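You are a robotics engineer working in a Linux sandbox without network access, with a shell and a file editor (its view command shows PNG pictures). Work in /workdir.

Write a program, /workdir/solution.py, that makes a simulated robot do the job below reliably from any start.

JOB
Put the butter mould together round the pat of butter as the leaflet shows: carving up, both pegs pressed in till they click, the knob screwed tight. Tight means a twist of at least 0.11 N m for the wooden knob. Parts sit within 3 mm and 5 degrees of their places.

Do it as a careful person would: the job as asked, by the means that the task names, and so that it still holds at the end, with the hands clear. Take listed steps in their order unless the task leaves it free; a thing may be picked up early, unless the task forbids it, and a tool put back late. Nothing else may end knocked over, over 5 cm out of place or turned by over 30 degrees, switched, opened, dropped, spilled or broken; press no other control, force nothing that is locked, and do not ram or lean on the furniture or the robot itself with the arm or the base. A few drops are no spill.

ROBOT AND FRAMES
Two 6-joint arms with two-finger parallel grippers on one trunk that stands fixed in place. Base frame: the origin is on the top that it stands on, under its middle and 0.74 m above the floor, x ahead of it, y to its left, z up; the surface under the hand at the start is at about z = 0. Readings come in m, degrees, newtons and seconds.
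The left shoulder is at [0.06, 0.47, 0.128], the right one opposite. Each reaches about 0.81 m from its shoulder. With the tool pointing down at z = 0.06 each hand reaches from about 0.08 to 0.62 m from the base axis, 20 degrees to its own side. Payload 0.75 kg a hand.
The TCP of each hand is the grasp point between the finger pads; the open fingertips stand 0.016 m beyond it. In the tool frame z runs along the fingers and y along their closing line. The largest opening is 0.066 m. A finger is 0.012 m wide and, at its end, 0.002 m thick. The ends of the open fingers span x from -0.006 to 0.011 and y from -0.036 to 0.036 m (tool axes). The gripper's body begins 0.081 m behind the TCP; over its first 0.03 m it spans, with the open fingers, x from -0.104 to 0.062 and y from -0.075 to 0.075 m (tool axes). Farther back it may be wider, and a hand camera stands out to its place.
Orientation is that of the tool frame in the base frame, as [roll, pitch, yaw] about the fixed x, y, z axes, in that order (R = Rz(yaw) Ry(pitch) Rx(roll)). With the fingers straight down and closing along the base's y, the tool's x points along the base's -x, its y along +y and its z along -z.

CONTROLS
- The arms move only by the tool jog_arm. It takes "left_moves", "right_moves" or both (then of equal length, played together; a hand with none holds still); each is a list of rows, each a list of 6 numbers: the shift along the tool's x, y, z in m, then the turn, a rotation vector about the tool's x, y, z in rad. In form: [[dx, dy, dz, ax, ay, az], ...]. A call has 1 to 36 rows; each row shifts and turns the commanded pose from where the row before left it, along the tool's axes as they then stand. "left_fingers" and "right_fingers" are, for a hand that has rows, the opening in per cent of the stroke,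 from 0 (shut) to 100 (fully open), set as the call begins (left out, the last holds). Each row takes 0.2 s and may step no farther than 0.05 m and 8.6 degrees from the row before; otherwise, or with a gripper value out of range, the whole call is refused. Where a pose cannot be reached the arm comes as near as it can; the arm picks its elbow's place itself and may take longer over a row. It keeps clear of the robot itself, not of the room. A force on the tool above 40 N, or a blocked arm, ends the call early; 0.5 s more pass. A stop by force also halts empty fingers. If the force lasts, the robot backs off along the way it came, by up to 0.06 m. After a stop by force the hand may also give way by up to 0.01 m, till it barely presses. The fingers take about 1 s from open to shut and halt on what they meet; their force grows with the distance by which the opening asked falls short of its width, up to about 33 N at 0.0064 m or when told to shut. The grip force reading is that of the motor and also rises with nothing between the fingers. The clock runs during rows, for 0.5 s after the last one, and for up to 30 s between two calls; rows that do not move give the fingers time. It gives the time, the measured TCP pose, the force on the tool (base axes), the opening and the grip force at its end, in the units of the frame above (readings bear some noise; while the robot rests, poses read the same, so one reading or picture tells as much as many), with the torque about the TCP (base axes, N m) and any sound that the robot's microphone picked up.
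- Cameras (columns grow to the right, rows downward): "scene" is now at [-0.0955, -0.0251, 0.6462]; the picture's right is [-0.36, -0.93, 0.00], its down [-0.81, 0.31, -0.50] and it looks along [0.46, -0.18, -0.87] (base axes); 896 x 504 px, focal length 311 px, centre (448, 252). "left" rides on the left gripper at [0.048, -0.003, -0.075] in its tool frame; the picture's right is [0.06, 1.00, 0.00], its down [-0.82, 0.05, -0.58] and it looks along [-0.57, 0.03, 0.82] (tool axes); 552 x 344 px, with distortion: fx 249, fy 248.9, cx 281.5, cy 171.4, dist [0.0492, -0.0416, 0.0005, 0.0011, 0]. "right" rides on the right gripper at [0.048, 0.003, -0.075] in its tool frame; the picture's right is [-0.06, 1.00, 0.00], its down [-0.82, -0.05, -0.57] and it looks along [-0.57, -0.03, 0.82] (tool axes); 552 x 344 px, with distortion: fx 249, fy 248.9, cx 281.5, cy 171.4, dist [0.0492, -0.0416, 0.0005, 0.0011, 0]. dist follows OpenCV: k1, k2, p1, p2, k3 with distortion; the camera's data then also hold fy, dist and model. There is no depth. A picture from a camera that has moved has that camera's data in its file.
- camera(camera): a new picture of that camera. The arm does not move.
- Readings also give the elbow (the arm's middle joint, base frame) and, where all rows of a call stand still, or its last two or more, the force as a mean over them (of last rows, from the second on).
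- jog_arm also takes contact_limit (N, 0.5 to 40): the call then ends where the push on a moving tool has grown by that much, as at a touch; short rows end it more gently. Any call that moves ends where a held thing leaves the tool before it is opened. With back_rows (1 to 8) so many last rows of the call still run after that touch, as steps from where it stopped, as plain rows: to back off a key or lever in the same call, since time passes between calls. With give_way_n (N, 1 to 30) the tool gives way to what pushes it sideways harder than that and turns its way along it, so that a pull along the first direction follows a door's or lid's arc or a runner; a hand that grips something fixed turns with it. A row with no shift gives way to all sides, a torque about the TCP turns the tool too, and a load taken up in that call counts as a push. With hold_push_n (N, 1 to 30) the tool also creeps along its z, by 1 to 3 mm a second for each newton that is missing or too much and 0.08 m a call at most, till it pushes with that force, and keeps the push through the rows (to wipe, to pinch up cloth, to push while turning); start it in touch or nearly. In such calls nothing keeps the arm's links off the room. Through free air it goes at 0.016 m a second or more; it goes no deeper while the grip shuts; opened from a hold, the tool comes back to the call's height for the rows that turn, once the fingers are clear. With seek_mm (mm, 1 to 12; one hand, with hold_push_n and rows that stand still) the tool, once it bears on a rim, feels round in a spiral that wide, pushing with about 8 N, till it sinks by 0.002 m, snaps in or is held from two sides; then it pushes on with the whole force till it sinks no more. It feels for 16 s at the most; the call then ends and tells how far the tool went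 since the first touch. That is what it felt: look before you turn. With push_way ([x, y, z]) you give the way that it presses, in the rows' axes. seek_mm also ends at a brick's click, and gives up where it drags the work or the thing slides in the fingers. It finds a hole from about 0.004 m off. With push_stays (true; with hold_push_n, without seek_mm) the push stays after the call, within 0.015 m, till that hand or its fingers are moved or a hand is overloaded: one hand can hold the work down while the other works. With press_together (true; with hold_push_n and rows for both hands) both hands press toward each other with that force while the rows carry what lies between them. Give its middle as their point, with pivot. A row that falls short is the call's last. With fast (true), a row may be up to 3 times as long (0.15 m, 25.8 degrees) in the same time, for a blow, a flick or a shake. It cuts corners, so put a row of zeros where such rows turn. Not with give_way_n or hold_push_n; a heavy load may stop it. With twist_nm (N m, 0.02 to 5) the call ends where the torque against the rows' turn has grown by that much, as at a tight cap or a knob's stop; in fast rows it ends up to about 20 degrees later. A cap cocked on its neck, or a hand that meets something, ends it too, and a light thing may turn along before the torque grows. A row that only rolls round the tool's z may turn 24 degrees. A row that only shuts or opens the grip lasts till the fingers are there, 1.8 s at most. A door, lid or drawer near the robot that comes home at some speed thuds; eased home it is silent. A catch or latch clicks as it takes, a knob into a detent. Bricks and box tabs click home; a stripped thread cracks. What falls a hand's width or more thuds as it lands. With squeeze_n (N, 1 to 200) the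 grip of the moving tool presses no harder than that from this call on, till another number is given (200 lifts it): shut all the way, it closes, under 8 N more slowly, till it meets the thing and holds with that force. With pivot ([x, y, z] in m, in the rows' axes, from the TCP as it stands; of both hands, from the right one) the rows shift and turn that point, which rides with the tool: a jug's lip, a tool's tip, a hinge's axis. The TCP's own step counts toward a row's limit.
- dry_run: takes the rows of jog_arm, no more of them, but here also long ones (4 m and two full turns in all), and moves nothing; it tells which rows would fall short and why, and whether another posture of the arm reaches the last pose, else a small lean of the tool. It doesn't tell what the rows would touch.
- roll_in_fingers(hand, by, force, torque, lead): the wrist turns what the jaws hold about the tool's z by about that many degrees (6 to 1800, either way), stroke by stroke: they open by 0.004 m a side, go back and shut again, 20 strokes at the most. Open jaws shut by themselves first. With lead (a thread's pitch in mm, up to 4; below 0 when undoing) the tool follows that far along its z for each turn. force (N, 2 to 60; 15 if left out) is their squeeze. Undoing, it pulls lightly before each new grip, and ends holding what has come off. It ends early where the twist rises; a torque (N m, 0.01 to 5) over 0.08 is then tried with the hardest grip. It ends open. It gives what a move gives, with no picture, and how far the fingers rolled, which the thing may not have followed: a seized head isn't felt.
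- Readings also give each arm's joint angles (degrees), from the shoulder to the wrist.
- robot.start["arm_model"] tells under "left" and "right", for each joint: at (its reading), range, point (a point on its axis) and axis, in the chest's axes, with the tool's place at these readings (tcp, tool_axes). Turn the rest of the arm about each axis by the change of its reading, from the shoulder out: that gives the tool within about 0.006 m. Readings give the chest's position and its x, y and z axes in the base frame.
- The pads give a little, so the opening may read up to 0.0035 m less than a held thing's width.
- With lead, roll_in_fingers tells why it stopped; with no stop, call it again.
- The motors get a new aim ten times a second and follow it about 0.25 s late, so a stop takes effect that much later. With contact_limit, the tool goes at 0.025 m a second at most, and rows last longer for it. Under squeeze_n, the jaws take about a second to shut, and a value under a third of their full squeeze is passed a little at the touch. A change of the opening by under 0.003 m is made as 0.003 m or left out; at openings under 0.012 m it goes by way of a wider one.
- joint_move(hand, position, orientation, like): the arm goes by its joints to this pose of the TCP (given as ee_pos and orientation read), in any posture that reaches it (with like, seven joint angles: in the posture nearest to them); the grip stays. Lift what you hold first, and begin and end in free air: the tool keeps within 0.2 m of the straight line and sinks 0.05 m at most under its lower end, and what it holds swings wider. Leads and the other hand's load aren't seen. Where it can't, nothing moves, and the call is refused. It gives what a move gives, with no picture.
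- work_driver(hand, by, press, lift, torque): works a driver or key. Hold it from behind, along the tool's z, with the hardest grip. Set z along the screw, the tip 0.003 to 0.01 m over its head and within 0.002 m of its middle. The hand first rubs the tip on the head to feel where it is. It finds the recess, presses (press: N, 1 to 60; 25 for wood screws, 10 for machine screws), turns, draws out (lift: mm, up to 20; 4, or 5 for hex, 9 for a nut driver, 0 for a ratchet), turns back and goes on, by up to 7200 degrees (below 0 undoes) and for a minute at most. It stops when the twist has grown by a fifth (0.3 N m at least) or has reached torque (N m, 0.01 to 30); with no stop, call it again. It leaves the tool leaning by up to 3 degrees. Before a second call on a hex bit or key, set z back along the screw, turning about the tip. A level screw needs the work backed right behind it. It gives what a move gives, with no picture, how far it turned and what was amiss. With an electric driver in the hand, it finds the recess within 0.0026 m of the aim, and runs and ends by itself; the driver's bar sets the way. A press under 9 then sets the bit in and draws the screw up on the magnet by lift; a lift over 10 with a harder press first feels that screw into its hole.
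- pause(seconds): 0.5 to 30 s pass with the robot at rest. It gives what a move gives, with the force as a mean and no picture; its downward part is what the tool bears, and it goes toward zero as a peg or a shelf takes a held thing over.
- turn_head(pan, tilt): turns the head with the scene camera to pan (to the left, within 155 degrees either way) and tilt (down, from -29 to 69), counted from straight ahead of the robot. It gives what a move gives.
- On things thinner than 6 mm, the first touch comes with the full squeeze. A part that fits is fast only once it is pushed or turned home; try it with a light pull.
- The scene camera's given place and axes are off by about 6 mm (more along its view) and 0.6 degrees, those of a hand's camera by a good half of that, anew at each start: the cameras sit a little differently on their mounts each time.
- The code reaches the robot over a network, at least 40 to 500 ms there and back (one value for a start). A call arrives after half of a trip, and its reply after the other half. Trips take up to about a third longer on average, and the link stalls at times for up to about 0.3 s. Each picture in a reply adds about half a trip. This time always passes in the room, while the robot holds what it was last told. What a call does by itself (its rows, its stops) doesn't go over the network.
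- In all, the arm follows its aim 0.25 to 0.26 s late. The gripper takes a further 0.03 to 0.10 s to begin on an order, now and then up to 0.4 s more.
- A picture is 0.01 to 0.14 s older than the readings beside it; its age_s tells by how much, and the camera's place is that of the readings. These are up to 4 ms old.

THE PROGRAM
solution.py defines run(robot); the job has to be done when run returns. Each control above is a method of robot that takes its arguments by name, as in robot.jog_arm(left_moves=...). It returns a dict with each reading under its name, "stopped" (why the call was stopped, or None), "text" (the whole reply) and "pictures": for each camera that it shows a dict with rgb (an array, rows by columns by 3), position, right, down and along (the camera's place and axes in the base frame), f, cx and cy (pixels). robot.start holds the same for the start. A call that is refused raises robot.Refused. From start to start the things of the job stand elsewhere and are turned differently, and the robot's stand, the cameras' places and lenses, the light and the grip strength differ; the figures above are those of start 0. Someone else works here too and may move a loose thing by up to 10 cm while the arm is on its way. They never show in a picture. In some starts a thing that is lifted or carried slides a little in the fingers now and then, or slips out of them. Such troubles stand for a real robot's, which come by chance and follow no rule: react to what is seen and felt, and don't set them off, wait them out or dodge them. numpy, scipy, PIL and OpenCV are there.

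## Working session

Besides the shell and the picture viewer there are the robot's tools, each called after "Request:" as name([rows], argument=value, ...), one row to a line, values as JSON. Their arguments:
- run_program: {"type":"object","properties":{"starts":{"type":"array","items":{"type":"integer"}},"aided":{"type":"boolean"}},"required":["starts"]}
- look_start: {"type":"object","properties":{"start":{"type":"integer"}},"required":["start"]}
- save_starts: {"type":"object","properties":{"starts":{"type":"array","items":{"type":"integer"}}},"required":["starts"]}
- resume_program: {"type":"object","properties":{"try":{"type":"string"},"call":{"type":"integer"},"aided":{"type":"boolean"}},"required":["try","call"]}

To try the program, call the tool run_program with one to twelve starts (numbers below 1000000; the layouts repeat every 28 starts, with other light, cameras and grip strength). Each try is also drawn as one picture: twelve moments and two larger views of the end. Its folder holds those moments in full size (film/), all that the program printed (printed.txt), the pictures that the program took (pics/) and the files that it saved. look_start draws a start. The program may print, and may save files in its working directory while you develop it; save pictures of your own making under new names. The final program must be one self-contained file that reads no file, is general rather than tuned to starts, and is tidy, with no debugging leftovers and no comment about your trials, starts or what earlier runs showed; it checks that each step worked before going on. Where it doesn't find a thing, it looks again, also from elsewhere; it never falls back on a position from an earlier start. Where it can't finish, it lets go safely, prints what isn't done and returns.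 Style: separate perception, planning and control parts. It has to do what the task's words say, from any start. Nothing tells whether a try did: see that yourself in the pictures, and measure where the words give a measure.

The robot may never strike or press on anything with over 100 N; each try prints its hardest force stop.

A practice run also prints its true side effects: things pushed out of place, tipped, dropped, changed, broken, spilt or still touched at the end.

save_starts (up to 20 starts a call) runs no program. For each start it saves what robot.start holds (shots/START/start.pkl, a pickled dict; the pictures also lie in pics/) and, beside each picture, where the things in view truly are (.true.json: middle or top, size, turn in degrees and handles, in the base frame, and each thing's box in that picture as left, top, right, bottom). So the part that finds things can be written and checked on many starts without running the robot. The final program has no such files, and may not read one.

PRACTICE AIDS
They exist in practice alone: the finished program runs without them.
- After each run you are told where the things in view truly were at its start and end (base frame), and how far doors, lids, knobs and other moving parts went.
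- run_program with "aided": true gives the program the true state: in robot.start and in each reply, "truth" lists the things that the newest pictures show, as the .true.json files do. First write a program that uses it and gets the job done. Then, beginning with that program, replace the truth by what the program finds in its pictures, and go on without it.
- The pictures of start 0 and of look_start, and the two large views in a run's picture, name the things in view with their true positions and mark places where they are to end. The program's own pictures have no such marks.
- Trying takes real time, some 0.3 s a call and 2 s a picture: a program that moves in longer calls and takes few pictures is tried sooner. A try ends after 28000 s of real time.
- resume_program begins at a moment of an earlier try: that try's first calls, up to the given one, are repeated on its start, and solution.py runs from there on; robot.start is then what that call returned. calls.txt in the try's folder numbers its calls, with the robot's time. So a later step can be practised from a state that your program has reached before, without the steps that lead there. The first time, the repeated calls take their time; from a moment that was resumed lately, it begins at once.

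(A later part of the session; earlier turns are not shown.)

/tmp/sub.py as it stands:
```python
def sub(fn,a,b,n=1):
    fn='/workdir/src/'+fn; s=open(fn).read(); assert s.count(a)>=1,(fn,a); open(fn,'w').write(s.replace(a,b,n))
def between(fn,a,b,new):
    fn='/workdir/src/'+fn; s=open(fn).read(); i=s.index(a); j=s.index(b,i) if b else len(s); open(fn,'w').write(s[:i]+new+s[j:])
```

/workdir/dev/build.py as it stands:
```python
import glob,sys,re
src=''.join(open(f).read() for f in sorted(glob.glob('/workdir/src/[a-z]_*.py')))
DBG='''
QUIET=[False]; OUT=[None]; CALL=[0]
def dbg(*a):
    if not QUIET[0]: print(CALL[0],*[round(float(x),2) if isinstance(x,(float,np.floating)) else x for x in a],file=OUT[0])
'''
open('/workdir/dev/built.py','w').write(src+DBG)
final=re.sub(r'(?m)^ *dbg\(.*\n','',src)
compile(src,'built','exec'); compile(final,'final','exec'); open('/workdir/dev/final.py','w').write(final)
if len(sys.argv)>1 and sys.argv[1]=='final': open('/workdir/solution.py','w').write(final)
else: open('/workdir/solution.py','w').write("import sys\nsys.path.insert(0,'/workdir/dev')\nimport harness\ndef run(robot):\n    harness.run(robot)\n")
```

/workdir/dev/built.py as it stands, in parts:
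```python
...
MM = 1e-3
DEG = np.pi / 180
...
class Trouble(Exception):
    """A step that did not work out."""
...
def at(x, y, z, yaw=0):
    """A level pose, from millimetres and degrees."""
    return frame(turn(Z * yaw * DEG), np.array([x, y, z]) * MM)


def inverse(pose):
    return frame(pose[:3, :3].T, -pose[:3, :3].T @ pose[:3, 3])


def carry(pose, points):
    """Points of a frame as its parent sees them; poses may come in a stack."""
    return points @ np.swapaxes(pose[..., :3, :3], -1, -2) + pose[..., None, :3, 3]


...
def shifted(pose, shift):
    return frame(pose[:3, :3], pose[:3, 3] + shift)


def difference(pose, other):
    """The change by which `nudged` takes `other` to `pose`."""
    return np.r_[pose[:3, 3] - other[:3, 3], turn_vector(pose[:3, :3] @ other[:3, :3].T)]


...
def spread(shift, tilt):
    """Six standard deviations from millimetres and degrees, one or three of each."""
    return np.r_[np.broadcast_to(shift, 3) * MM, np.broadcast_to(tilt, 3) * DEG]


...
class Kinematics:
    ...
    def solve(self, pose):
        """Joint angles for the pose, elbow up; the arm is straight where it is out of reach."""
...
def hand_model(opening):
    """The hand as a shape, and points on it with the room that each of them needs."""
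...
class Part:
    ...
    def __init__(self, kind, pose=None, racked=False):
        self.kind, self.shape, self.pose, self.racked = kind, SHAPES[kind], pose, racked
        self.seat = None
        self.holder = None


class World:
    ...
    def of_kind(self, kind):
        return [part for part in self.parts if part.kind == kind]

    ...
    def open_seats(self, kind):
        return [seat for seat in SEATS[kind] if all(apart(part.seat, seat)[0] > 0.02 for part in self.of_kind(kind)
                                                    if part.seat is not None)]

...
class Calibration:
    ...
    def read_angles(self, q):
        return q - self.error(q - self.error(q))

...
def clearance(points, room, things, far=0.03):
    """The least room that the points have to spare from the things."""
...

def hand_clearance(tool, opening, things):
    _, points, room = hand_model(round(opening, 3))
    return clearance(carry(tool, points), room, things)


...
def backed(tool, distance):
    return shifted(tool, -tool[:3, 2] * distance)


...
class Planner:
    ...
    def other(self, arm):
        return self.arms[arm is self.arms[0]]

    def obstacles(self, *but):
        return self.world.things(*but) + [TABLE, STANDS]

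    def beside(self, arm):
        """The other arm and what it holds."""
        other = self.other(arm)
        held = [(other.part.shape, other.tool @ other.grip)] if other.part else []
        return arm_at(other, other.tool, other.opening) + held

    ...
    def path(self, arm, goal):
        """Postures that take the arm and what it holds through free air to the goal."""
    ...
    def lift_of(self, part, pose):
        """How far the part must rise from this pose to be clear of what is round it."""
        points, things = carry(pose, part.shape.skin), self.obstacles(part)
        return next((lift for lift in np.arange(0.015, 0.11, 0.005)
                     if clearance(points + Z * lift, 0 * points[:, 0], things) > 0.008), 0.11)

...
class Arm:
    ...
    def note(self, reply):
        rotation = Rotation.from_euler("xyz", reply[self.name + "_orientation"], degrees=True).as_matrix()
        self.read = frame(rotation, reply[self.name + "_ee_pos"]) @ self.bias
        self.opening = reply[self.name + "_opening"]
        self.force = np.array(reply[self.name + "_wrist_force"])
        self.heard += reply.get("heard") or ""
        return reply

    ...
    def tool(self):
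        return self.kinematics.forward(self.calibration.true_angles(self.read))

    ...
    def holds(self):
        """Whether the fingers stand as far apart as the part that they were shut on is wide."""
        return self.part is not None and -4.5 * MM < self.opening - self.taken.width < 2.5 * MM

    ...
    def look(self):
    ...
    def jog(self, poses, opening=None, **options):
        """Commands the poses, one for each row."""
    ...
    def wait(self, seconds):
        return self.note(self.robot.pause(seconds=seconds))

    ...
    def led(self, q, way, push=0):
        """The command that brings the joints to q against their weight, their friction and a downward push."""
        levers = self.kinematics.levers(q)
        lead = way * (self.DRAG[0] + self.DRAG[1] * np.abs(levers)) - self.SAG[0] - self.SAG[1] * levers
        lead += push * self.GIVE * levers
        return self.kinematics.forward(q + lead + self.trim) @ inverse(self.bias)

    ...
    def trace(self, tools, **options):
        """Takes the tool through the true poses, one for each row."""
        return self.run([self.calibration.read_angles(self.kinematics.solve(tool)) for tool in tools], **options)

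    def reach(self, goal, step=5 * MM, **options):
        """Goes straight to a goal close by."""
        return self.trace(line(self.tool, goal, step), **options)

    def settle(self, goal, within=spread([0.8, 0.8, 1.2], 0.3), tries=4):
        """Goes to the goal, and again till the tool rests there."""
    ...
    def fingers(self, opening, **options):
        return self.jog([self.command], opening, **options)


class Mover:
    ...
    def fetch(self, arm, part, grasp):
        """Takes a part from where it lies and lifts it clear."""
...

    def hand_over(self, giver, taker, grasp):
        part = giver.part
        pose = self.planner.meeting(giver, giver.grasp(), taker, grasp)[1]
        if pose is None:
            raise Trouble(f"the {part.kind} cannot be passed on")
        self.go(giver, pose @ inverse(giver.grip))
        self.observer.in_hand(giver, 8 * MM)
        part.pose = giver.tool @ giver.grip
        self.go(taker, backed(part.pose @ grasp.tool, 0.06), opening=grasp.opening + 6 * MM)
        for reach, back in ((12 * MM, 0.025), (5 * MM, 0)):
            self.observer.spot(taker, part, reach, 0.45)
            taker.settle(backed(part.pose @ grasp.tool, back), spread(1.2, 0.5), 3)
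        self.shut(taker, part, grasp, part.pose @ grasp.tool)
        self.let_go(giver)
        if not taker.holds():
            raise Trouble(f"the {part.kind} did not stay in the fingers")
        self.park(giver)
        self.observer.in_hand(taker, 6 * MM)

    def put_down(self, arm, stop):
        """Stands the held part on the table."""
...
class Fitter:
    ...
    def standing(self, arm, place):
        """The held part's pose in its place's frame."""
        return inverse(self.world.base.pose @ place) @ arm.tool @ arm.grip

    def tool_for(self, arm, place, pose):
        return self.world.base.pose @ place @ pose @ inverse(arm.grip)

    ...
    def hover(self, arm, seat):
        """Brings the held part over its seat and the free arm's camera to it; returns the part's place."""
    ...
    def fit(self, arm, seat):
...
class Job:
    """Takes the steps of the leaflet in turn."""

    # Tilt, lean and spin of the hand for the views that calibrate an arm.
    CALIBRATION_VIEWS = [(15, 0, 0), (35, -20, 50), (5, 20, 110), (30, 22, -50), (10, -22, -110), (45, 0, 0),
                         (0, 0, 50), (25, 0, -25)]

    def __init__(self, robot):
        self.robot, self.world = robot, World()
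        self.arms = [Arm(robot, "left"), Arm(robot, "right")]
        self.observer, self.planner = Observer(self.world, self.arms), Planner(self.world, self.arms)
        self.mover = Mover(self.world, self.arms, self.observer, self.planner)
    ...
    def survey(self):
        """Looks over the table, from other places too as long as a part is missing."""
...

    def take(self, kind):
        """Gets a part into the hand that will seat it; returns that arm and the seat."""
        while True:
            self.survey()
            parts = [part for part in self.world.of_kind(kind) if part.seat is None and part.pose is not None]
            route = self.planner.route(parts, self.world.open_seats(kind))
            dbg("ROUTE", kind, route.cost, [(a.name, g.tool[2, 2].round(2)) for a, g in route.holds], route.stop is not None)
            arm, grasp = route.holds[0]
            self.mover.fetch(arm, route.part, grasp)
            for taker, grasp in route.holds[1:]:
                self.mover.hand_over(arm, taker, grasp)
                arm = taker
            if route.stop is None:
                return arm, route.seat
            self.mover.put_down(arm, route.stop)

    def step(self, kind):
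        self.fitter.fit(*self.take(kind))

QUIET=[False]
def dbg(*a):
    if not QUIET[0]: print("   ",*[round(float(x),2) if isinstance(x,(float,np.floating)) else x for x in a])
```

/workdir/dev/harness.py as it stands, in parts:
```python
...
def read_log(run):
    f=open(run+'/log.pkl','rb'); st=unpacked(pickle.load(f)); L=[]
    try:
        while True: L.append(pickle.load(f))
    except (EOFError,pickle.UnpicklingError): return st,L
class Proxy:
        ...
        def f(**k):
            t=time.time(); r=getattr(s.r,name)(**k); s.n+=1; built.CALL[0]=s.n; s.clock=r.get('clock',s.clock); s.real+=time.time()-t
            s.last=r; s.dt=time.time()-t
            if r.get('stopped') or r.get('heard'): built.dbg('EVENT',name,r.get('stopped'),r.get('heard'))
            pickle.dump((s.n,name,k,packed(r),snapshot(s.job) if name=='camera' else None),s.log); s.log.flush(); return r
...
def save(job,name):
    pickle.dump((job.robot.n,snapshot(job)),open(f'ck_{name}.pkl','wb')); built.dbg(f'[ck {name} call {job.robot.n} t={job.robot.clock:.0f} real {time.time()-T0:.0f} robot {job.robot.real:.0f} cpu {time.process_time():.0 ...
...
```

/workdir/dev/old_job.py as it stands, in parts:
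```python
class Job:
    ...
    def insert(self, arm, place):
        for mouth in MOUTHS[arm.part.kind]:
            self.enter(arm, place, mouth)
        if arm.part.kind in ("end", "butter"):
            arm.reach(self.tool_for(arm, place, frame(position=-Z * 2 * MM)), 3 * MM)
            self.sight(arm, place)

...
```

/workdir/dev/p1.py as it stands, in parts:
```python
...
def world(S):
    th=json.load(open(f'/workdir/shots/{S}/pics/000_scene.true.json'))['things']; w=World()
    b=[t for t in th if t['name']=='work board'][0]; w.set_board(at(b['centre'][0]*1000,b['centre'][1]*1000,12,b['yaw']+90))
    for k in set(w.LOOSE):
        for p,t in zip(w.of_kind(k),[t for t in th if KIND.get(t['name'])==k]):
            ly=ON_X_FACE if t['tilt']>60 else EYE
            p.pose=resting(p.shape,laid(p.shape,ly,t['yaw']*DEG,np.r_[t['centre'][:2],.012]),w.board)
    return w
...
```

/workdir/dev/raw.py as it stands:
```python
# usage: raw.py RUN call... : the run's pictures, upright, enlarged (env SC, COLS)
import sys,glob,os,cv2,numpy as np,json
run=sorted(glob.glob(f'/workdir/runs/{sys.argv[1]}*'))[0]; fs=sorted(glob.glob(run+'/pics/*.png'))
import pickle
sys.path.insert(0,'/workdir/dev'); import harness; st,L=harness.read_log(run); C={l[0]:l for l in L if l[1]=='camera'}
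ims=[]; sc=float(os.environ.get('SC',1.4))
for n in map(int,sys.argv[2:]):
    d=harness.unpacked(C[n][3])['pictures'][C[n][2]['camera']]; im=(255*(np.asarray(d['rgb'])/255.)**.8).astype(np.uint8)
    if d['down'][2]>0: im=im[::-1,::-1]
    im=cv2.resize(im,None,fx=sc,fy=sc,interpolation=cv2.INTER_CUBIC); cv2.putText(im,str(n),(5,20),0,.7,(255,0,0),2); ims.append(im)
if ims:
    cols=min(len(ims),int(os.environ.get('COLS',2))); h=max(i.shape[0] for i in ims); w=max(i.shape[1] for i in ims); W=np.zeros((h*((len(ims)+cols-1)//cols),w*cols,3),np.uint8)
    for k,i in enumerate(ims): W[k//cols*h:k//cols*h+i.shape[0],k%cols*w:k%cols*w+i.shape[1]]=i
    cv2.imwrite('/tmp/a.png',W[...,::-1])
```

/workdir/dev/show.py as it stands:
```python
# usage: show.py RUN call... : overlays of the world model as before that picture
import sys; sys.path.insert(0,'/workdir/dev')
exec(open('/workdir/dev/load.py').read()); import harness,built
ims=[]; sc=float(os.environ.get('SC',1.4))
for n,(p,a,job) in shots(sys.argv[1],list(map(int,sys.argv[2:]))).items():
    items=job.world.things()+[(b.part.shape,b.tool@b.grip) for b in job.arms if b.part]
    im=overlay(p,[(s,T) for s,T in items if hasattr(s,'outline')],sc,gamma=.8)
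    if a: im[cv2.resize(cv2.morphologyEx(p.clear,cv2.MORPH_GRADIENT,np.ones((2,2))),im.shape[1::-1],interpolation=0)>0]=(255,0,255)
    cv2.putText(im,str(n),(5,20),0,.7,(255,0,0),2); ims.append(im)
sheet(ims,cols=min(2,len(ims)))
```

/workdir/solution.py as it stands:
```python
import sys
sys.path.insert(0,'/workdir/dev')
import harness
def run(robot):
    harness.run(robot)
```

View /workdir/runs/038_start29/film.png

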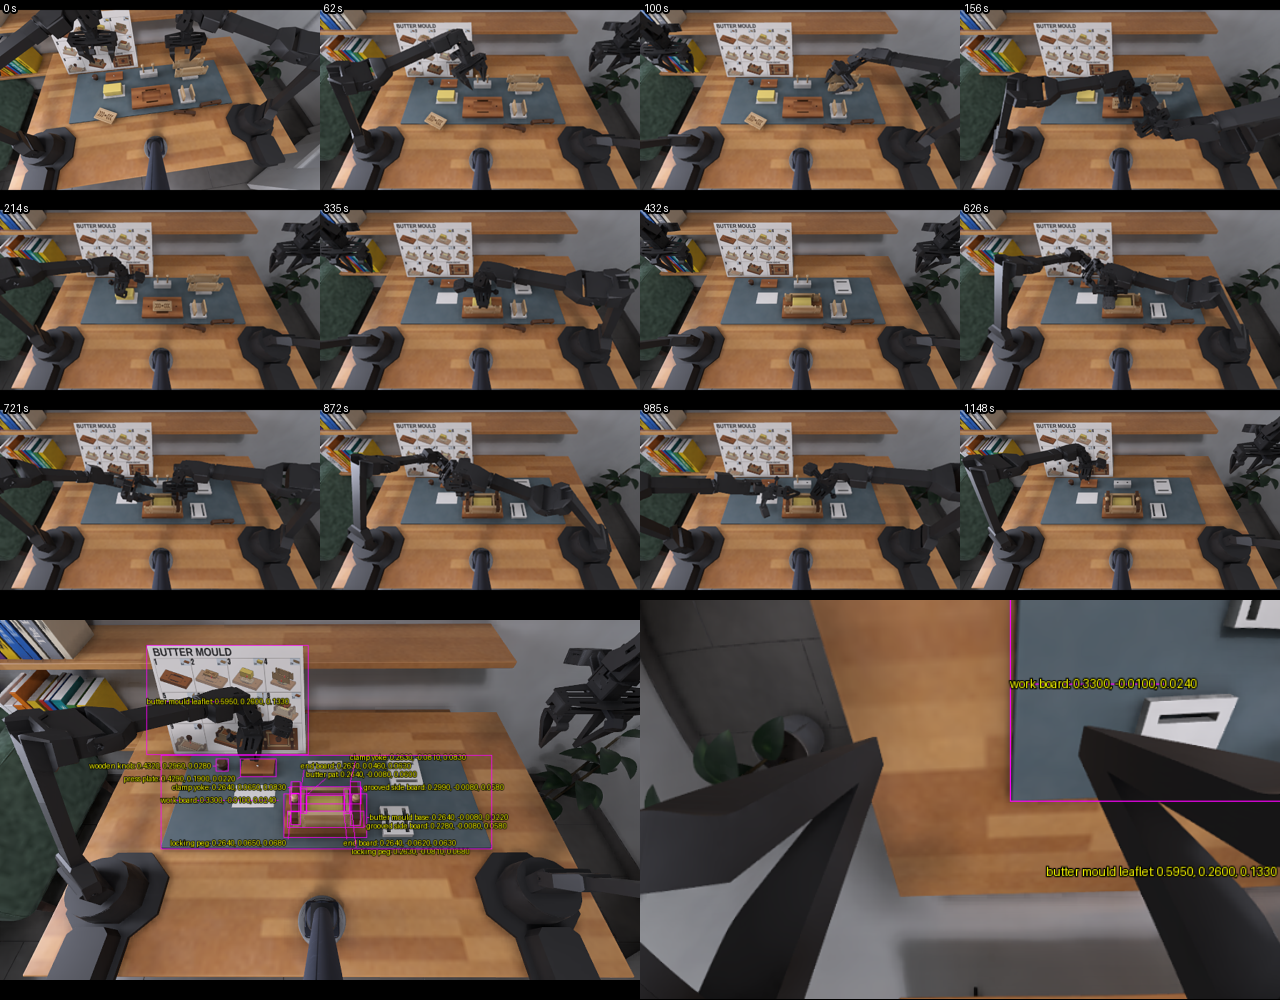

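```bash
cd /workdir && python - <<'E'
exec(open('/workdir/dev/sub.py').read())
sub('h_job.py','''    def hand_over(self''','''    def recover(self, arm):
        """After a mishap: finds out whether the hand still holds its part, and draws it clear."""
        arm.wait(1.5)
        part = arm.part
        if part and not arm.holds():
            arm.part = None
            part.holder = next((other for other in self.arms if other.part is part), None)
            part.doubted = True
        if arm.part:
            arm.reach(shifted(arm.tool, Z * self.planner.lift_of(part, arm.tool @ arm.grip)), 3 * MM)
            part.racked = False
        elif hand_clearance(arm.tool, arm.opening, self.planner.obstacles() + self.planner.beside(arm), 0.05) < 0.05:
            arm.reach(backed(arm.tool, 0.035))

    def hand_over(self''')
between('h_job.py','    def take(self, kind):',None,'''    def take(self, kind):
        """Gets a part into the hand that will seat it; returns that arm and the seat."""
        for _ in range(3):
            parts = [arm.part for arm in self.arms if arm.part]
            if not parts:
                self.survey()
                parts = [part for part in self.world.of_kind(kind) if part.seat is None and part.pose is not None]
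            if not parts:
                raise Trouble(f"the {kind} is nowhere to be seen")
            route = self.planner.route(parts, self.world.open_seats(kind))
            dbg("ROUTE", kind, route.cost, *[f"{a.name} {g.tool[2, 2]:.2f}" for a, g in route.holds], route.stop is not None)
            arm, grasp = route.holds[0]
            if not arm.part:
                self.mover.fetch(arm, route.part, grasp)
            for taker, grasp in route.holds[1:]:
                self.mover.hand_over(arm, taker, grasp)
                arm = taker
            if route.stop is None:
                return arm, route.seat
            self.mover.put_down(arm, route.stop)
        raise Trouble(f"the {kind} does not get any nearer to its place")

    def step(self, kind):
        """Seats one part of this kind, in several attempts if need be."""
        for _ in range(self.ATTEMPTS):
            try:
                return self.fitter.fit(*self.take(kind))
            except Trouble as trouble:
                print(f"Mishap: {trouble}.")
                dbg("MISHAP", trouble)
                for arm in self.arms:
                    self.mover.recover(arm)
        raise Trouble(f"the {kind} could not be put in")
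''')
sub('h_job.py','''    # Tilt, lean and spin''','''    ATTEMPTS = 3

    # Tilt, lean and spin''')
sub('f_planning.py','''def hand_clearance(tool, opening, things):
    _, points, room = hand_model(round(opening, 3))
    return clearance(carry(tool, points), room, things)''','''def hand_clearance(tool, opening, things, far=0.03):
    _, points, room = hand_model(round(opening, 3))
    return clearance(carry(tool, points), room, things, far)''')
sub('d_world.py','''        self.seat = None
        self.holder = None
''','''        self.seat = self.holder = None
        self.doubted = False
''')
E
cat > dev/exp.py <<'E'
from built import *
import built,harness,time,pickle
from harness import save
S=spread(1,1)
RESUME=('038_start29','end')
def main(job):
    for arm in job.arms: job.mover.recover(arm)
    job.step('plate'); save(job,'plate')
    arm,seat=job.take('knob'); save(job,'knob')
    job.place=job.fitter.hover(arm,seat)
E
python dev/build.py
```

```text
(no output)
```

Request:
resume_program(try="038_start29", call=464)

```text
start 29: the program ran to its end; ended at 1285 s after 58 calls; force stops 0; side effects: mould knob is still touched; picture: runs/039_start29/film.png
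truly, at the start (base frame, m): butter mould base middle [0.265, -0.01, 0.022], turned -90.0 degrees; carved print block middle [0.188, 0.228, 0.018], turned -118.0 degrees; butter pat middle [0.33, 0.19, 0.034], turned -90.0 degrees; grooved side board middle [0.373, -0.245, 0.052], turned -90.0 degrees; grooved side board middle [0.437, -0.245, 0.052], turned -90.0 degrees; end board middle [0.245, -0.171, 0.043], turned -90.0 degrees; end board middle [0.245, -0.219, 0.043], turned -90.0 degrees; clamp yoke middle [0.149, -0.163, 0.017], turned 167.0 degrees; clamp yoke middle [0.176, -0.302, 0.029], turned -177.0 degrees; press plate middle [0.43, 0.19, 0.022], turned -90.0 degrees; locking peg middle [0.415, 0.018, 0.06], turned -90.0 degrees; locking peg middle [0.415, -0.038, 0.06], turned -90.0 degrees; wooden knob middle [0.432, 0.296, 0.028], turned -85.0 degrees; work board middle [0.33, -0.01, 0.024], turned -90.0 degrees; butter mould leaflet middle [0.595, 0.26, 0.133], turned -90.0 degrees
truly, at the end (base frame, m): butter mould base middle [0.264, -0.008, 0.022], turned -90.0 degrees; grooved side board middle [0.228, -0.008, 0.058], turned -90.0 degrees; grooved side board middle [0.299, -0.008, 0.058], turned 90.0 degrees; end board middle [0.263, 0.046, 0.063], turned 90.0 degrees; end board middle [0.264, -0.062, 0.063], turned -90.0 degrees; clamp yoke middle [0.263, -0.081, 0.083], turned 90.0 degrees; clamp yoke middle [0.264, 0.065, 0.083], turned 90.0 degrees; press plate middle [0.264, -0.007, 0.09], turned -90.0 degrees; locking peg middle [0.264, 0.065, 0.068], turned -80.0 degrees; locking peg middle [0.263, -0.081, 0.068], turned -99.0 degrees; wooden knob middle [0.263, -0.008, 0.134], turned -156.0 degrees; work board middle [0.33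, -0.01, 0.024], turned -90.0 degrees; butter mould leaflet middle [0.595, 0.26, 0.133], turned -90.0 degrees
[last call 522 real 87]
```

```bash
cd /workdir; grep -v -e fuse -e confirm runs/039_start29/dbg.txt | cut -c1-120; SC=1.5 python dev/show.py 039 521 522
```

```text
470 ROUTE plate 3.29 left -1.00 False
472 spot plate 0.81 204 [-0.27 -0.11 -0.46 -0.29 -0.15  0.17]
474 spot plate 0.99 125 [-0.2   0.23  0.44  0.25  0.41  0.  ]
475 settle [-0.82  0.1  -1.03  0.04 -0.11  0.06]
476 spot plate 0.99 126 [-0.13  0.11  0.23  0.04 -0.3  -0.  ]
477 settle [-0.7  -0.04 -0.86  0.01 -0.24  0.14]
478 shut 57.2 miss [ 0.03 -0.7   0.85  0.24  0.01 -0.14]
480 held 0.99 107 [-0.05  0.63  0.17  0.25  0.07  0.01]
481 watch 33 1.21
485 fits 0.95/35 0.95/111 0.77/506 0.83/227
485 base [-0.01  0.72  0.37 -0.06  0.08 -0.07]
485 grip [ 0.13 -0.05  3.61 -0.38  0.01 -0.05]
485 stands [-3.49 -2.83 28.57 -4.32  2.18 -0.01]
488 fits 0.78/92 0.89/108 0.79/467 0.88/225
488 base [-0.62 -0.19 -0.23  0.02  0.11 -0.06]
488 grip [-0.05  0.04  0.24  0.15 -0.05  0.18]
488 stands [-2.1  -3.79 21.32 -3.98  2.29 -0.17]
489 settle [-1.79  0.31 -0.95 -0.14 -0.05  0.13]
490 settle [ 0.53  1.2   1.79 -0.02 -0.25  0.17]
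491 settle [-0.89  0.01  2.07 -0.12 -0.15 -0.13]
492 read sunk 2.12
494 fits 0.87/75 0.85/111 0.77/429 0.88/191
494 base [ 0.24  0.41  0.01  0.14 -0.23  0.06]
494 grip [-0.37 -0.14  0.02 -0.18  0.42 -0.11]
494 stands [ 1.51  1.53 14.84 -3.09  1.62  0.07]
494 sunk 2.09 of 3.5
495 read sunk 2.38
497 fits 0.94/111 0.94/110 0.80/450 0.88/138
497 base [-0.21 -0.73 -0.13 -0.    0.01 -0.08]
497 grip [-0.57  0.08  0.23  0.03  0.02 -0.06]
497 stands [ 0.72 -0.44 11.27 -0.11 -0.04  0.22]
497 sunk 2.75 of 5.0
502 fits 0.87/150 0.97/125 0.80/448 0.92/169
502 base [ 0.37  0.77 -0.17  0.31  0.1   0.  ]
502 SEATED plate [-0.92  0.39  2.61 -0.29 -0.29 -0.04]
502 [ck plate call 502 t=1227 real 56 robot 44 cpu 12]
507 ROUTE knob 0.2 left -1.00 False
509 spot knob 0.78 70 [ 5.39  3.02 -1.95 -0.04 -0.12  0.03]
511 spot knob 0.72 81 [-0.53 -0.13  0.63  0.63  0.    0.24]
512 settle [-0.93 -0.76 -1.7  -0.06  0.13  0.33]
513 spot knob 0.67 74 [ 0.32  0.03 -0.27  0.01  0.14  0.02]
514 settle [-0.22 -0.86 -1.76 -0.18  0.15  0.14]
515 settle [-0.08  0.01 -0.91 -0.06 -0.14  0.03]
516 shut 30.4 miss [ 0.09  0.    0.91  0.06  0.14 -0.03]
518 held 0.76 60 [ 1.27  0.07 -0.79  0.21  0.2  -0.01]
518 [ck knob call 518 t=1268 real 74 robot 59 cpu 15]
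519 watch 35 1.6
522 fits 0.83/195 0.41/60 0.59/591 0.76/74
522 base [-0.03  0.47  0.63 -0.16 -0.15  0.06]
522 grip [ 2.76  0.34  0.69 -0.61  2.04  0.02]
522 stands [-2.99 -0.02 24.48  0.49  1.91 -0.22]
522 [ck last call 522 t=1284 real 87 robot 68 cpu 19]
```

View /tmp/a.png

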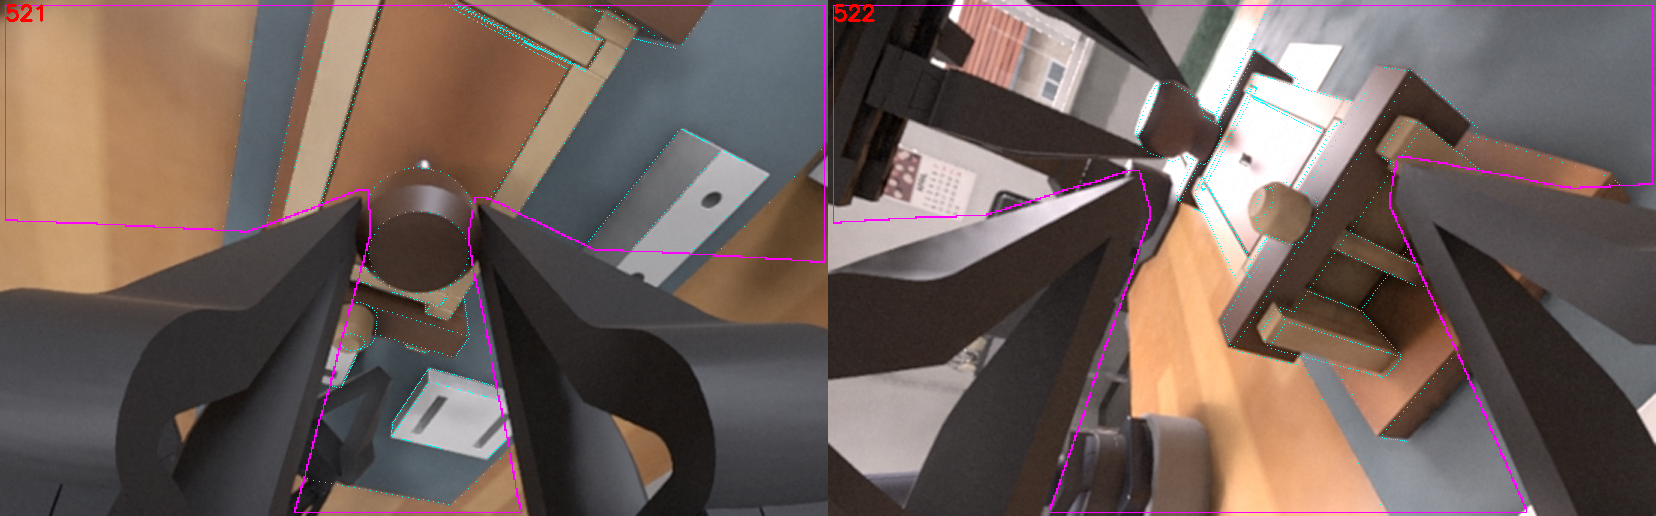

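```bash
cd /workdir && cat > dev/exp.py <<'E'
from built import *
import built,harness,time,pickle
from harness import save
S=spread(1,1)
RESUME=('039_start29','last')
def main(job):
    a,b=job.arms; f=job.fitter; place=job.place
    a.grip=inverse(a.taken.tool); print('grip',a.grip[:3,3]*1000)
    a.settle(f.tool_for(a,place,at(0,0,11)),spread(.6,.4)); a.look(); b.look(); save(job,'above')
    for h in (9,7,5,3,1,-1):
        a.reach(f.tool_for(a,place,at(0,0,h)),1*MM); print(h,difference(f.standing(a,place),np.eye(4))/S,a.force)
    a.look(); b.look(); save(job,'on')
    for k in range(3):
        r=job.robot.roll_in_fingers(hand='left',by=360,force=15,torque=0.15,lead=1.0); a.note(r)
        print([l for l in r['text'].split('\n') if not l.startswith(('right','chest','head','left_j','left_e'))],difference(f.standing(a,place),np.eye(4))/S); b.look()
E
python dev/build.py
```

```text
(no output)
```

Request:
resume_program(try="039_start29", call=522)

```text
start 29: the program ran to its end; ended at 1367 s after 19 calls; force stops 0; side effects: none; picture: runs/040_start29/film.png
truly, at the start (base frame, m): butter mould base middle [0.265, -0.01, 0.022], turned -90.0 degrees; carved print block middle [0.188, 0.228, 0.018], turned -118.0 degrees; butter pat middle [0.33, 0.19, 0.034], turned -90.0 degrees; grooved side board middle [0.373, -0.245, 0.052], turned -90.0 degrees; grooved side board middle [0.437, -0.245, 0.052], turned -90.0 degrees; end board middle [0.245, -0.171, 0.043], turned -90.0 degrees; end board middle [0.245, -0.219, 0.043], turned -90.0 degrees; clamp yoke middle [0.149, -0.163, 0.017], turned 167.0 degrees; clamp yoke middle [0.176, -0.302, 0.029], turned -177.0 degrees; press plate middle [0.43, 0.19, 0.022], turned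 -90.0 degrees; locking peg middle [0.415, 0.018, 0.06], turned -90.0 degrees; locking peg middle [0.415, -0.038, 0.06], turned -90.0 degrees; wooden knob middle [0.432, 0.296, 0.028], turned -85.0 degrees; work board middle [0.33, -0.01, 0.024], turned -90.0 degrees; butter mould leaflet middle [0.595, 0.26, 0.133], turned -90.0 degrees
truly, at the end (base frame, m): butter mould base middle [0.264, -0.008, 0.022], turned -90.0 degrees; carved print block middle [0.263, -0.008, 0.034], turned -90.0 degrees; grooved side board middle [0.227, -0.008, 0.058], turned -90.0 degrees; grooved side board middle [0.3, -0.008, 0.058], turned 90.0 degrees; end board middle [0.263, 0.047, 0.063], turned 90.0 degrees; end board middle [0.264, -0.062, 0.063], turned -91.0 degrees; clamp yoke middle [0.263, -0.081, 0.083], turned 90.0 degrees; clamp yoke middle [0.264, 0.065, 0.083], turned 90.0 degrees; press plate middle [0.264, -0.007, 0.09], turned -92.0 degrees; locking peg middle [0.264, 0.065, 0.068], turned -80.0 degrees; locking peg middle [0.263, -0.081, 0.068], turned -99.0 degrees; wooden knob middle [0.263, -0.007, 0.115], turned 23.0 degrees; work board middle [0.33, -0.01, 0.024], turned -90.0 degrees; butter mould leaflet middle [0.595, 0.26, 0.133], turned -90.0 degrees
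grip [0.  0.  1.5]
9 [-0.45  0.11  8.42 -0.02  0.06 -0.05] [-0.9  2.5 -2.1]
7 [ 0.39  0.01  8.24  0.09 -0.14 -0.06] [-2.   4.1 -2.9]
5 [ 1.17 -0.2   7.44 -0.   -0.35 -0.07] [ 1.6 -2.2  2.5]
3 [ 1.08 -0.15  8.84 -0.   -0.35 -0.06] [-4.8 12.4 -3.5]
1 [ 1.64 -0.16  7.87  0.02 -0.94 -0.11] [-1.3  4.5  1.7]
-1 [ 1.68 -0.07  7.86 -0.07 -1.15 -0.13] [-0.4 -1.9  5.1]
['clock: 1356.6', 'left_orientation: [176.9, 0.9, -61.2]', 'left_wrist_force: [1.5, -3.3, 0.7]', 'left_moment: [0.23, 0.02, -0.02]', 'left_opening: 0.0657', 'left_grasp_force: 0.1', 'stopped: the force on the tool changed by as much as was asked; the commanded pose is now the measured one', 'fingers rolled: 192.0', 'strokes: 4'] [   0.5     1.45   48.03   -0.17   -1.12 -174.6 ]
['clock: 1362.7', 'left_orientation: [177.1, 0.8, -61.2]', 'left_wrist_force: [1.7, -1.7, -0.2]', 'left_mean force: [0.81, -1.53, -0.57]', 'left_moment: [-0.02, -0.13, 0.03]', 'left_opening: 0.0', 'left_grasp_force: 26.1', 'fingers rolled: 0.0', 'strokes: 0', 'stopped: the jaws are shut, and hold nothing'] [   0.89    1.31   46.58   -0.04   -0.8  -174.62]
['clock: 1365.6', 'left_orientation: [177.1, 0.8, -61.2]', 'left_wrist_force: [0.7, -0.9, -0.9]', 'left_mean force: [0.28, -0.21, -1.3]', 'left_moment: [-0.1, -0.12, 0.01]', 'left_opening: 0.0', 'left_grasp_force: 26.0', 'fingers rolled: 0.0', 'strokes: 0', 'stopped: the jaws are shut, and hold nothing'] [   0.85    1.22   46.78   -0.04   -0.8  -174.62]
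[last call 541 real 63]
```

```bash
cd /workdir; cat runs/040_start29/calls.txt | tail -20 | tr '\n' ';'; python - <<'E'
import sys; sys.path.insert(0,'dev'); import harness
st,L=harness.read_log('runs/040_start29')
for l in L:
    if l[1]=='roll_in_fingers': print(l[3]['text']); break
print([(l[0],l[2]['camera']) for l in L if l[1]=='camera'])
E
```

```text
522 1284.9 s camera;523 1287.0 s jog_arm;524 1288.5 s jog_arm;525 1290.0 s jog_arm;526 1290.3 s camera;527 1290.9 s camera;528 1293.0 s jog_arm;529 1294.7 s jog_arm;530 1296.8 s jog_arm;531 1299.2 s jog_arm;532 1302.2 s jog_arm;533 1305.6 s jog_arm;534 1306.0 s camera;535 1306.5 s camera;536 1356.6 s roll_in_fingers;537 1357.0 s camera;538 1362.7 s roll_in_fingers;539 1363.0 s camera;540 1365.6 s roll_in_fingers;541 1366.1 s camera;clock: 1356.6
left_ee_pos: [0.2638, -0.0044, 0.1743]
left_orientation: [176.9, 0.9, -61.2]
left_wrist_force: [1.5, -3.3, 0.7]
left_moment: [0.23, 0.02, -0.02]
left_opening: 0.0657
left_grasp_force: 0.1
left_joint angles: [65.5, 34.9, 0.0, 48.7, 3.2, 97.0, -175.3]
left_elbow: [0.151, 0.269, 0.3399]
right_ee_pos: [0.2724, -0.1205, 0.1325]
right_orientation: [-104.5, -38.2, -5.6]
right_wrist_force: [0.6, 0.4, -0.4]
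right_moment: [0.0, 0.0, -0.05]
right_opening: 0.0661
right_grasp_force: 0.0
right_joint angles: [44.5, 1.9, 0.0, 146.1, 140.6, 52.1, 70.9]
right_elbow: [0.109, -0.4211, 0.4262]
chest position: [0.0001, 0.0, 0.128]
chest axes: [[1.0, 0.0, 0.0], [0.0, 1.0, 0.0], [0.0, 0.0, 1.0]]
head pan, tilt: [0.0, 57.9]
stopped: the force on the tool changed by as much as was asked; the commanded pose is now the measured one
fingers rolled: 192.0
strokes: 4
[(526, 'left'), (527, 'right'), (534, 'left'), (535, 'right'), (537, 'right'), (539, 'right'), (541, 'right')]
```

```bash
cd /workdir && SC=1.5 python dev/raw.py 040 527 535 534 537
```

```text
(no output)
```

View /tmp/a.png

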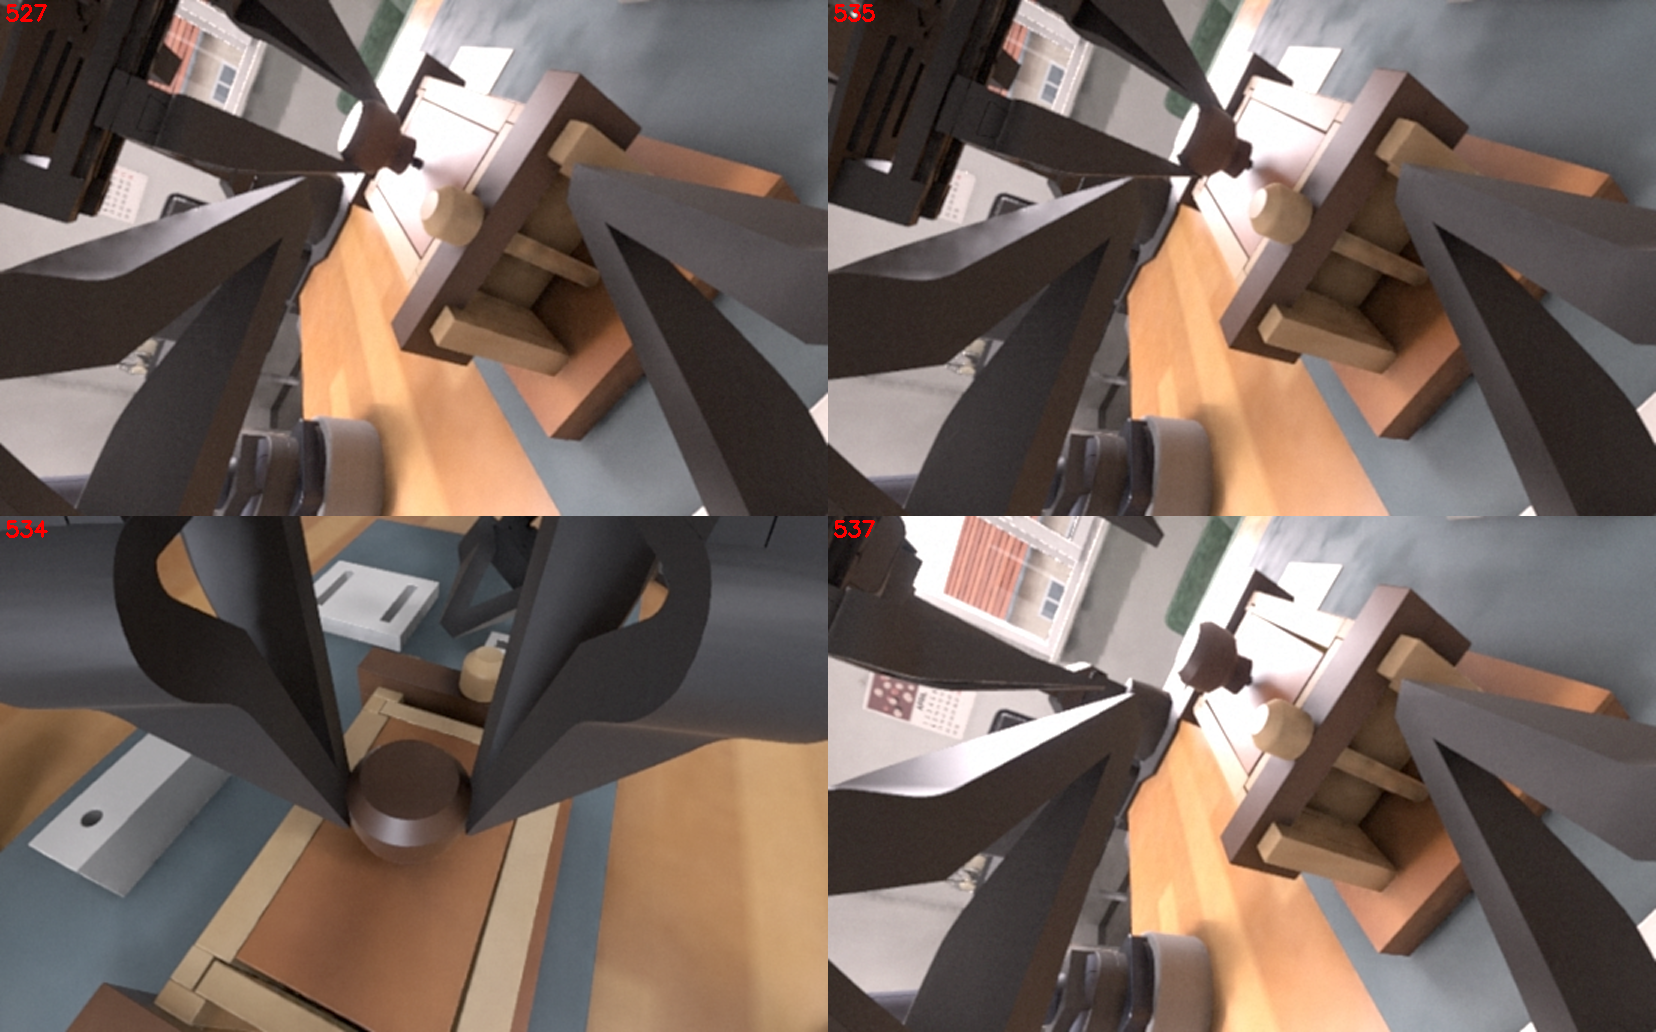

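```bash
cd /workdir && cat > dev/exp.py <<'E'
from built import *
import built,harness,time,pickle
from harness import save
S=spread(1,1)
RESUME=('040_start29','on')
def main(job):
    a,b=job.arms; f=job.fitter; place=job.place
    def show(t): 
        r=job.robot.last; print(t,(difference(f.standing(a,place),np.eye(4))/S)[:5],'j6 %.1f'%(a.kinematics.solve(a.read)[5]/DEG),'F',a.force,'M',r['left_moment'],r['stopped'],r.get('heard') or '')
    h=6
    a.reach(f.tool_for(a,place,at(0,0,h)),1*MM); show('start')
    for k in range(1,6):
        a.trace([f.tool_for(a,place,at(0,0,h,-y)) for y in np.linspace(30*k-22.5,30*k,4)]); show(30*k)
    b.look()
    for s in range(2):
        a.trace([a.tool]); a.fingers(0.042); show('open')
        a.trace([f.tool_for(a,place,at(0,0,h,-y)) for y in np.linspace(142,-150,38)]); show('back'); b.look()
        a.fingers(0); show('shut')
        for k in range(-2,4):
            a.trace([f.tool_for(a,place,at(0,0,h-1,-y)) for y in np.linspace(50*k-43,50*k,7)]); show(50*k)
        h-=1.5
    b.look()
E
python dev/build.py
```

```text
(no output)
```

Request:
resume_program(try="040_start29", call=535)

```text
start 29: the program ran to its end; ended at 1383 s after 32 calls; force stops 0; side effects: mould knob is still touched; picture: runs/041_start29/film.png
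truly, at the start (base frame, m): butter mould base middle [0.265, -0.01, 0.022], turned -90.0 degrees; carved print block middle [0.188, 0.228, 0.018], turned -118.0 degrees; butter pat middle [0.33, 0.19, 0.034], turned -90.0 degrees; grooved side board middle [0.373, -0.245, 0.052], turned -90.0 degrees; grooved side board middle [0.437, -0.245, 0.052], turned -90.0 degrees; end board middle [0.245, -0.171, 0.043], turned -90.0 degrees; end board middle [0.245, -0.219, 0.043], turned -90.0 degrees; clamp yoke middle [0.149, -0.163, 0.017], turned 167.0 degrees; clamp yoke middle [0.176, -0.302, 0.029], turned -177.0 degrees; press plate middle [0.43, 0.19, 0.022], turned -90.0 degrees; locking peg middle [0.415, 0.018, 0.06], turned -90.0 degrees; locking peg middle [0.415, -0.038, 0.06], turned -90.0 degrees; wooden knob middle [0.432, 0.296, 0.028], turned -85.0 degrees; work board middle [0.33, -0.01, 0.024], turned -90.0 degrees; butter mould leaflet middle [0.595, 0.26, 0.133], turned -90.0 degrees
truly, at the end (base frame, m): butter mould base middle [0.264, -0.008, 0.022], turned -90.0 degrees; grooved side board middle [0.228, -0.008, 0.058], turned -90.0 degrees; grooved side board middle [0.3, -0.008, 0.058], turned 90.0 degrees; end board middle [0.264, 0.046, 0.063], turned 89.0 degrees; end board middle [0.264, -0.062, 0.063], turned -91.0 degrees; clamp yoke middle [0.263, -0.081, 0.083], turned 90.0 degrees; clamp yoke middle [0.265, 0.065, 0.083], turned 90.0 degrees; press plate middle [0.264, -0.009, 0.09], turned -91.0 degrees; locking peg middle [0.263, -0.081, 0.068], turned -99.0 degrees; wooden knob middle [0.264, -0.009, 0.113], turned -176.0 degrees; work board middle [0.33, -0.01, 0.024], turned -90.0 degrees; butter mould leaflet middle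 [0.595, 0.26, 0.133], turned -90.0 degrees
start [ 1.15  0.48  8.34  0.   -0.43] j6 0.6 F [-1.6  4.1 -2.2] M [-0.29, -0.13, 0.04] None 
30 [ 0.42  0.14  8.31 -0.03 -0.31] j6 30.3 F [-3.2  5.5 -2.8] M [-0.28, -0.16, 0.06] None 
60 [ 1.03 -0.07  9.03  0.18 -0.41] j6 60.4 F [-1.   1.9 -2. ] M [-0.15, -0.05, 0.01] None 
90 [ 0.6  -0.56  8.23  0.26 -0.3 ] j6 90.2 F [ 1.  -0.9 -0.3] M [-0.16, 0.11, 0.07] None 
120 [ 0.16 -0.33  8.3   0.16 -0.21] j6 120.2 F [ 0.6 -2.8  0.8] M [0.27, 0.11, 0.05] None 
150 [ 0.75  0.04  7.5   0.34 -0.14] j6 150.3 F [ 0.3 -2.9  0.3] M [0.0, -0.12, 0.04] None 
open [ 0.52  0.89  8.51  0.29 -0.  ] j6 150.5 F [-0.9  0.5 -1.2] M [0.14, 0.12, 0.02] None 
back [ 0.72  1.02  7.38 -0.23  0.04] j6 -149.2 F [ 1.5 -4.1  1.1] M [0.17, 0.01, 0.0] None 
shut [ 0.74  0.8   7.45 -0.33  0.21] j6 -149.2 F [-2.1  3.9 -0.5] M [-0.12, -0.15, 0.02] None 
-100 [ 0.51  1.14  7.77 -0.24 -0.02] j6 -99.5 F [-1.8  4.8 -0.2] M [-0.07, -0.11, 0.01] None 
-50 [ 0.61  0.74  8.21 -0.16 -0.28] j6 -49.7 F [-4.4  7.3 -0.3] M [-0.13, -0.14, 0.05] None 
0 [ 1.01  0.1   7.62 -0.1  -0.44] j6 0.5 F [-0.7 -1.7  0.3] M [0.0, 0.14, 0.04] None 
50 [ 0.92 -0.48  8.1  -0.04 -0.41] j6 50.9 F [-2.5  2.9  0.6] M [-0.18, -0.16, 0.03] None 
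100 [ 0.64 -0.32  7.    0.09 -0.22] j6 100.4 F [-0.1  1.   0.2] M [-0.12, 0.11, 0.08] None 
150 [ 0.72  0.25  6.3   0.33 -0.14] j6 150.5 F [  5.8 -11.6   6.3] M [0.15, 0.11, 0.06] None 
open [ 0.65  0.07  6.89  0.21 -0.18] j6 150.5 F [-3.4  6.4 -3.5] M [-0.19, -0.15, -0.02] None 
back [ 1.    0.57  5.17 -0.36  0.07] j6 -149.2 F [ 2.3 -4.   1.2] M [0.0, 0.01, -0.01] None 
shut [ 0.87  0.52  5.18 -0.36  0.07] j6 -149.2 F [ 3.6 -7.9  3.9] M [0.28, 0.01, 0.05] None 
-100 [ 0.13  0.95  5.38 -0.08  0.01] j6 -99.4 F [-4.2  7.3 -0.3] M [-0.18, -0.13, 0.06] None 
-50 [ 0.7   0.37  6.21 -0.16 -0.26] j6 -49.3 F [-1.6  4.4 -0.2] M [0.03, -0.07, 0.04] None 
0 [ 0.48 -0.46  6.92 -0.1  -0.32] j6 0.8 F [-5.9 11.4  0. ] M [-0.18, -0.15, 0.06] None 
50 [ 0.54 -0.36  5.49 -0.15 -0.15] j6 50.7 F [-1.3  2.7  0.4] M [-0.22, 0.02, 0.04] None 
100 [ 0.36 -0.23  5.    0.01 -0.13] j6 100.6 F [-0.2  0.3 -0.3] M [-0.07, 0.13, 0.05] None 
150 [ 0.88  0.39  4.3   0.16 -0.05] j6 150.5 F [0.4 0.4 0.2] M [0.11, 0.06, 0.03] None 
[last call 567 real 73]
```

```bash
cd /workdir && cat > dev/exp.py <<'E'
from built import *
import built,harness,time,pickle
from harness import save
S=spread(1,1)
RESUME=('041_start29','last')
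def main(job):
    a,b=job.arms; f=job.fitter; place=job.place
    def show(t,r=None): 
        r=r or job.robot.last; print(t,'h %.1f'%(f.standing(a,place)[2,3]*1000),'j6 %.1f'%(a.kinematics.solve(a.read)[5]/DEG),'Mz',r['left_moment'][2],'op',r['left_opening'],'G',r['left_grasp_force'],(r['stopped'] or '')[:60],r.get('heard') or '')
    h=4.5
    for s in range(6):
        a.trace([a.tool]); a.fingers(0.042)
        a.trace([f.tool_for(a,place,at(0,0,h,-y)) for y in np.linspace(142,-150,38)]); save(job,f's{s}'); print('ck',s,job.robot.n)
        a.fingers(0,squeeze_n=8); show('shut')
        for k in range(-1,2):
            qs=[a.calibration.read_angles(a.kinematics.solve(f.tool_for(a,place,at(0,0,h-.5,-y)))) for y in np.linspace(100*k-45,100*k+50,20)]
            r=a.jog([a.led(q,np.eye(6)[5]) for q in qs],twist_nm=0.12); show(100*k+50,r)
            if r['stopped']:
                print(r['stopped']); show('wait',a.wait(1)); b.look(); return
        h=max(h-1.1,0)
E
python dev/build.py
```

```text
(no output)
```

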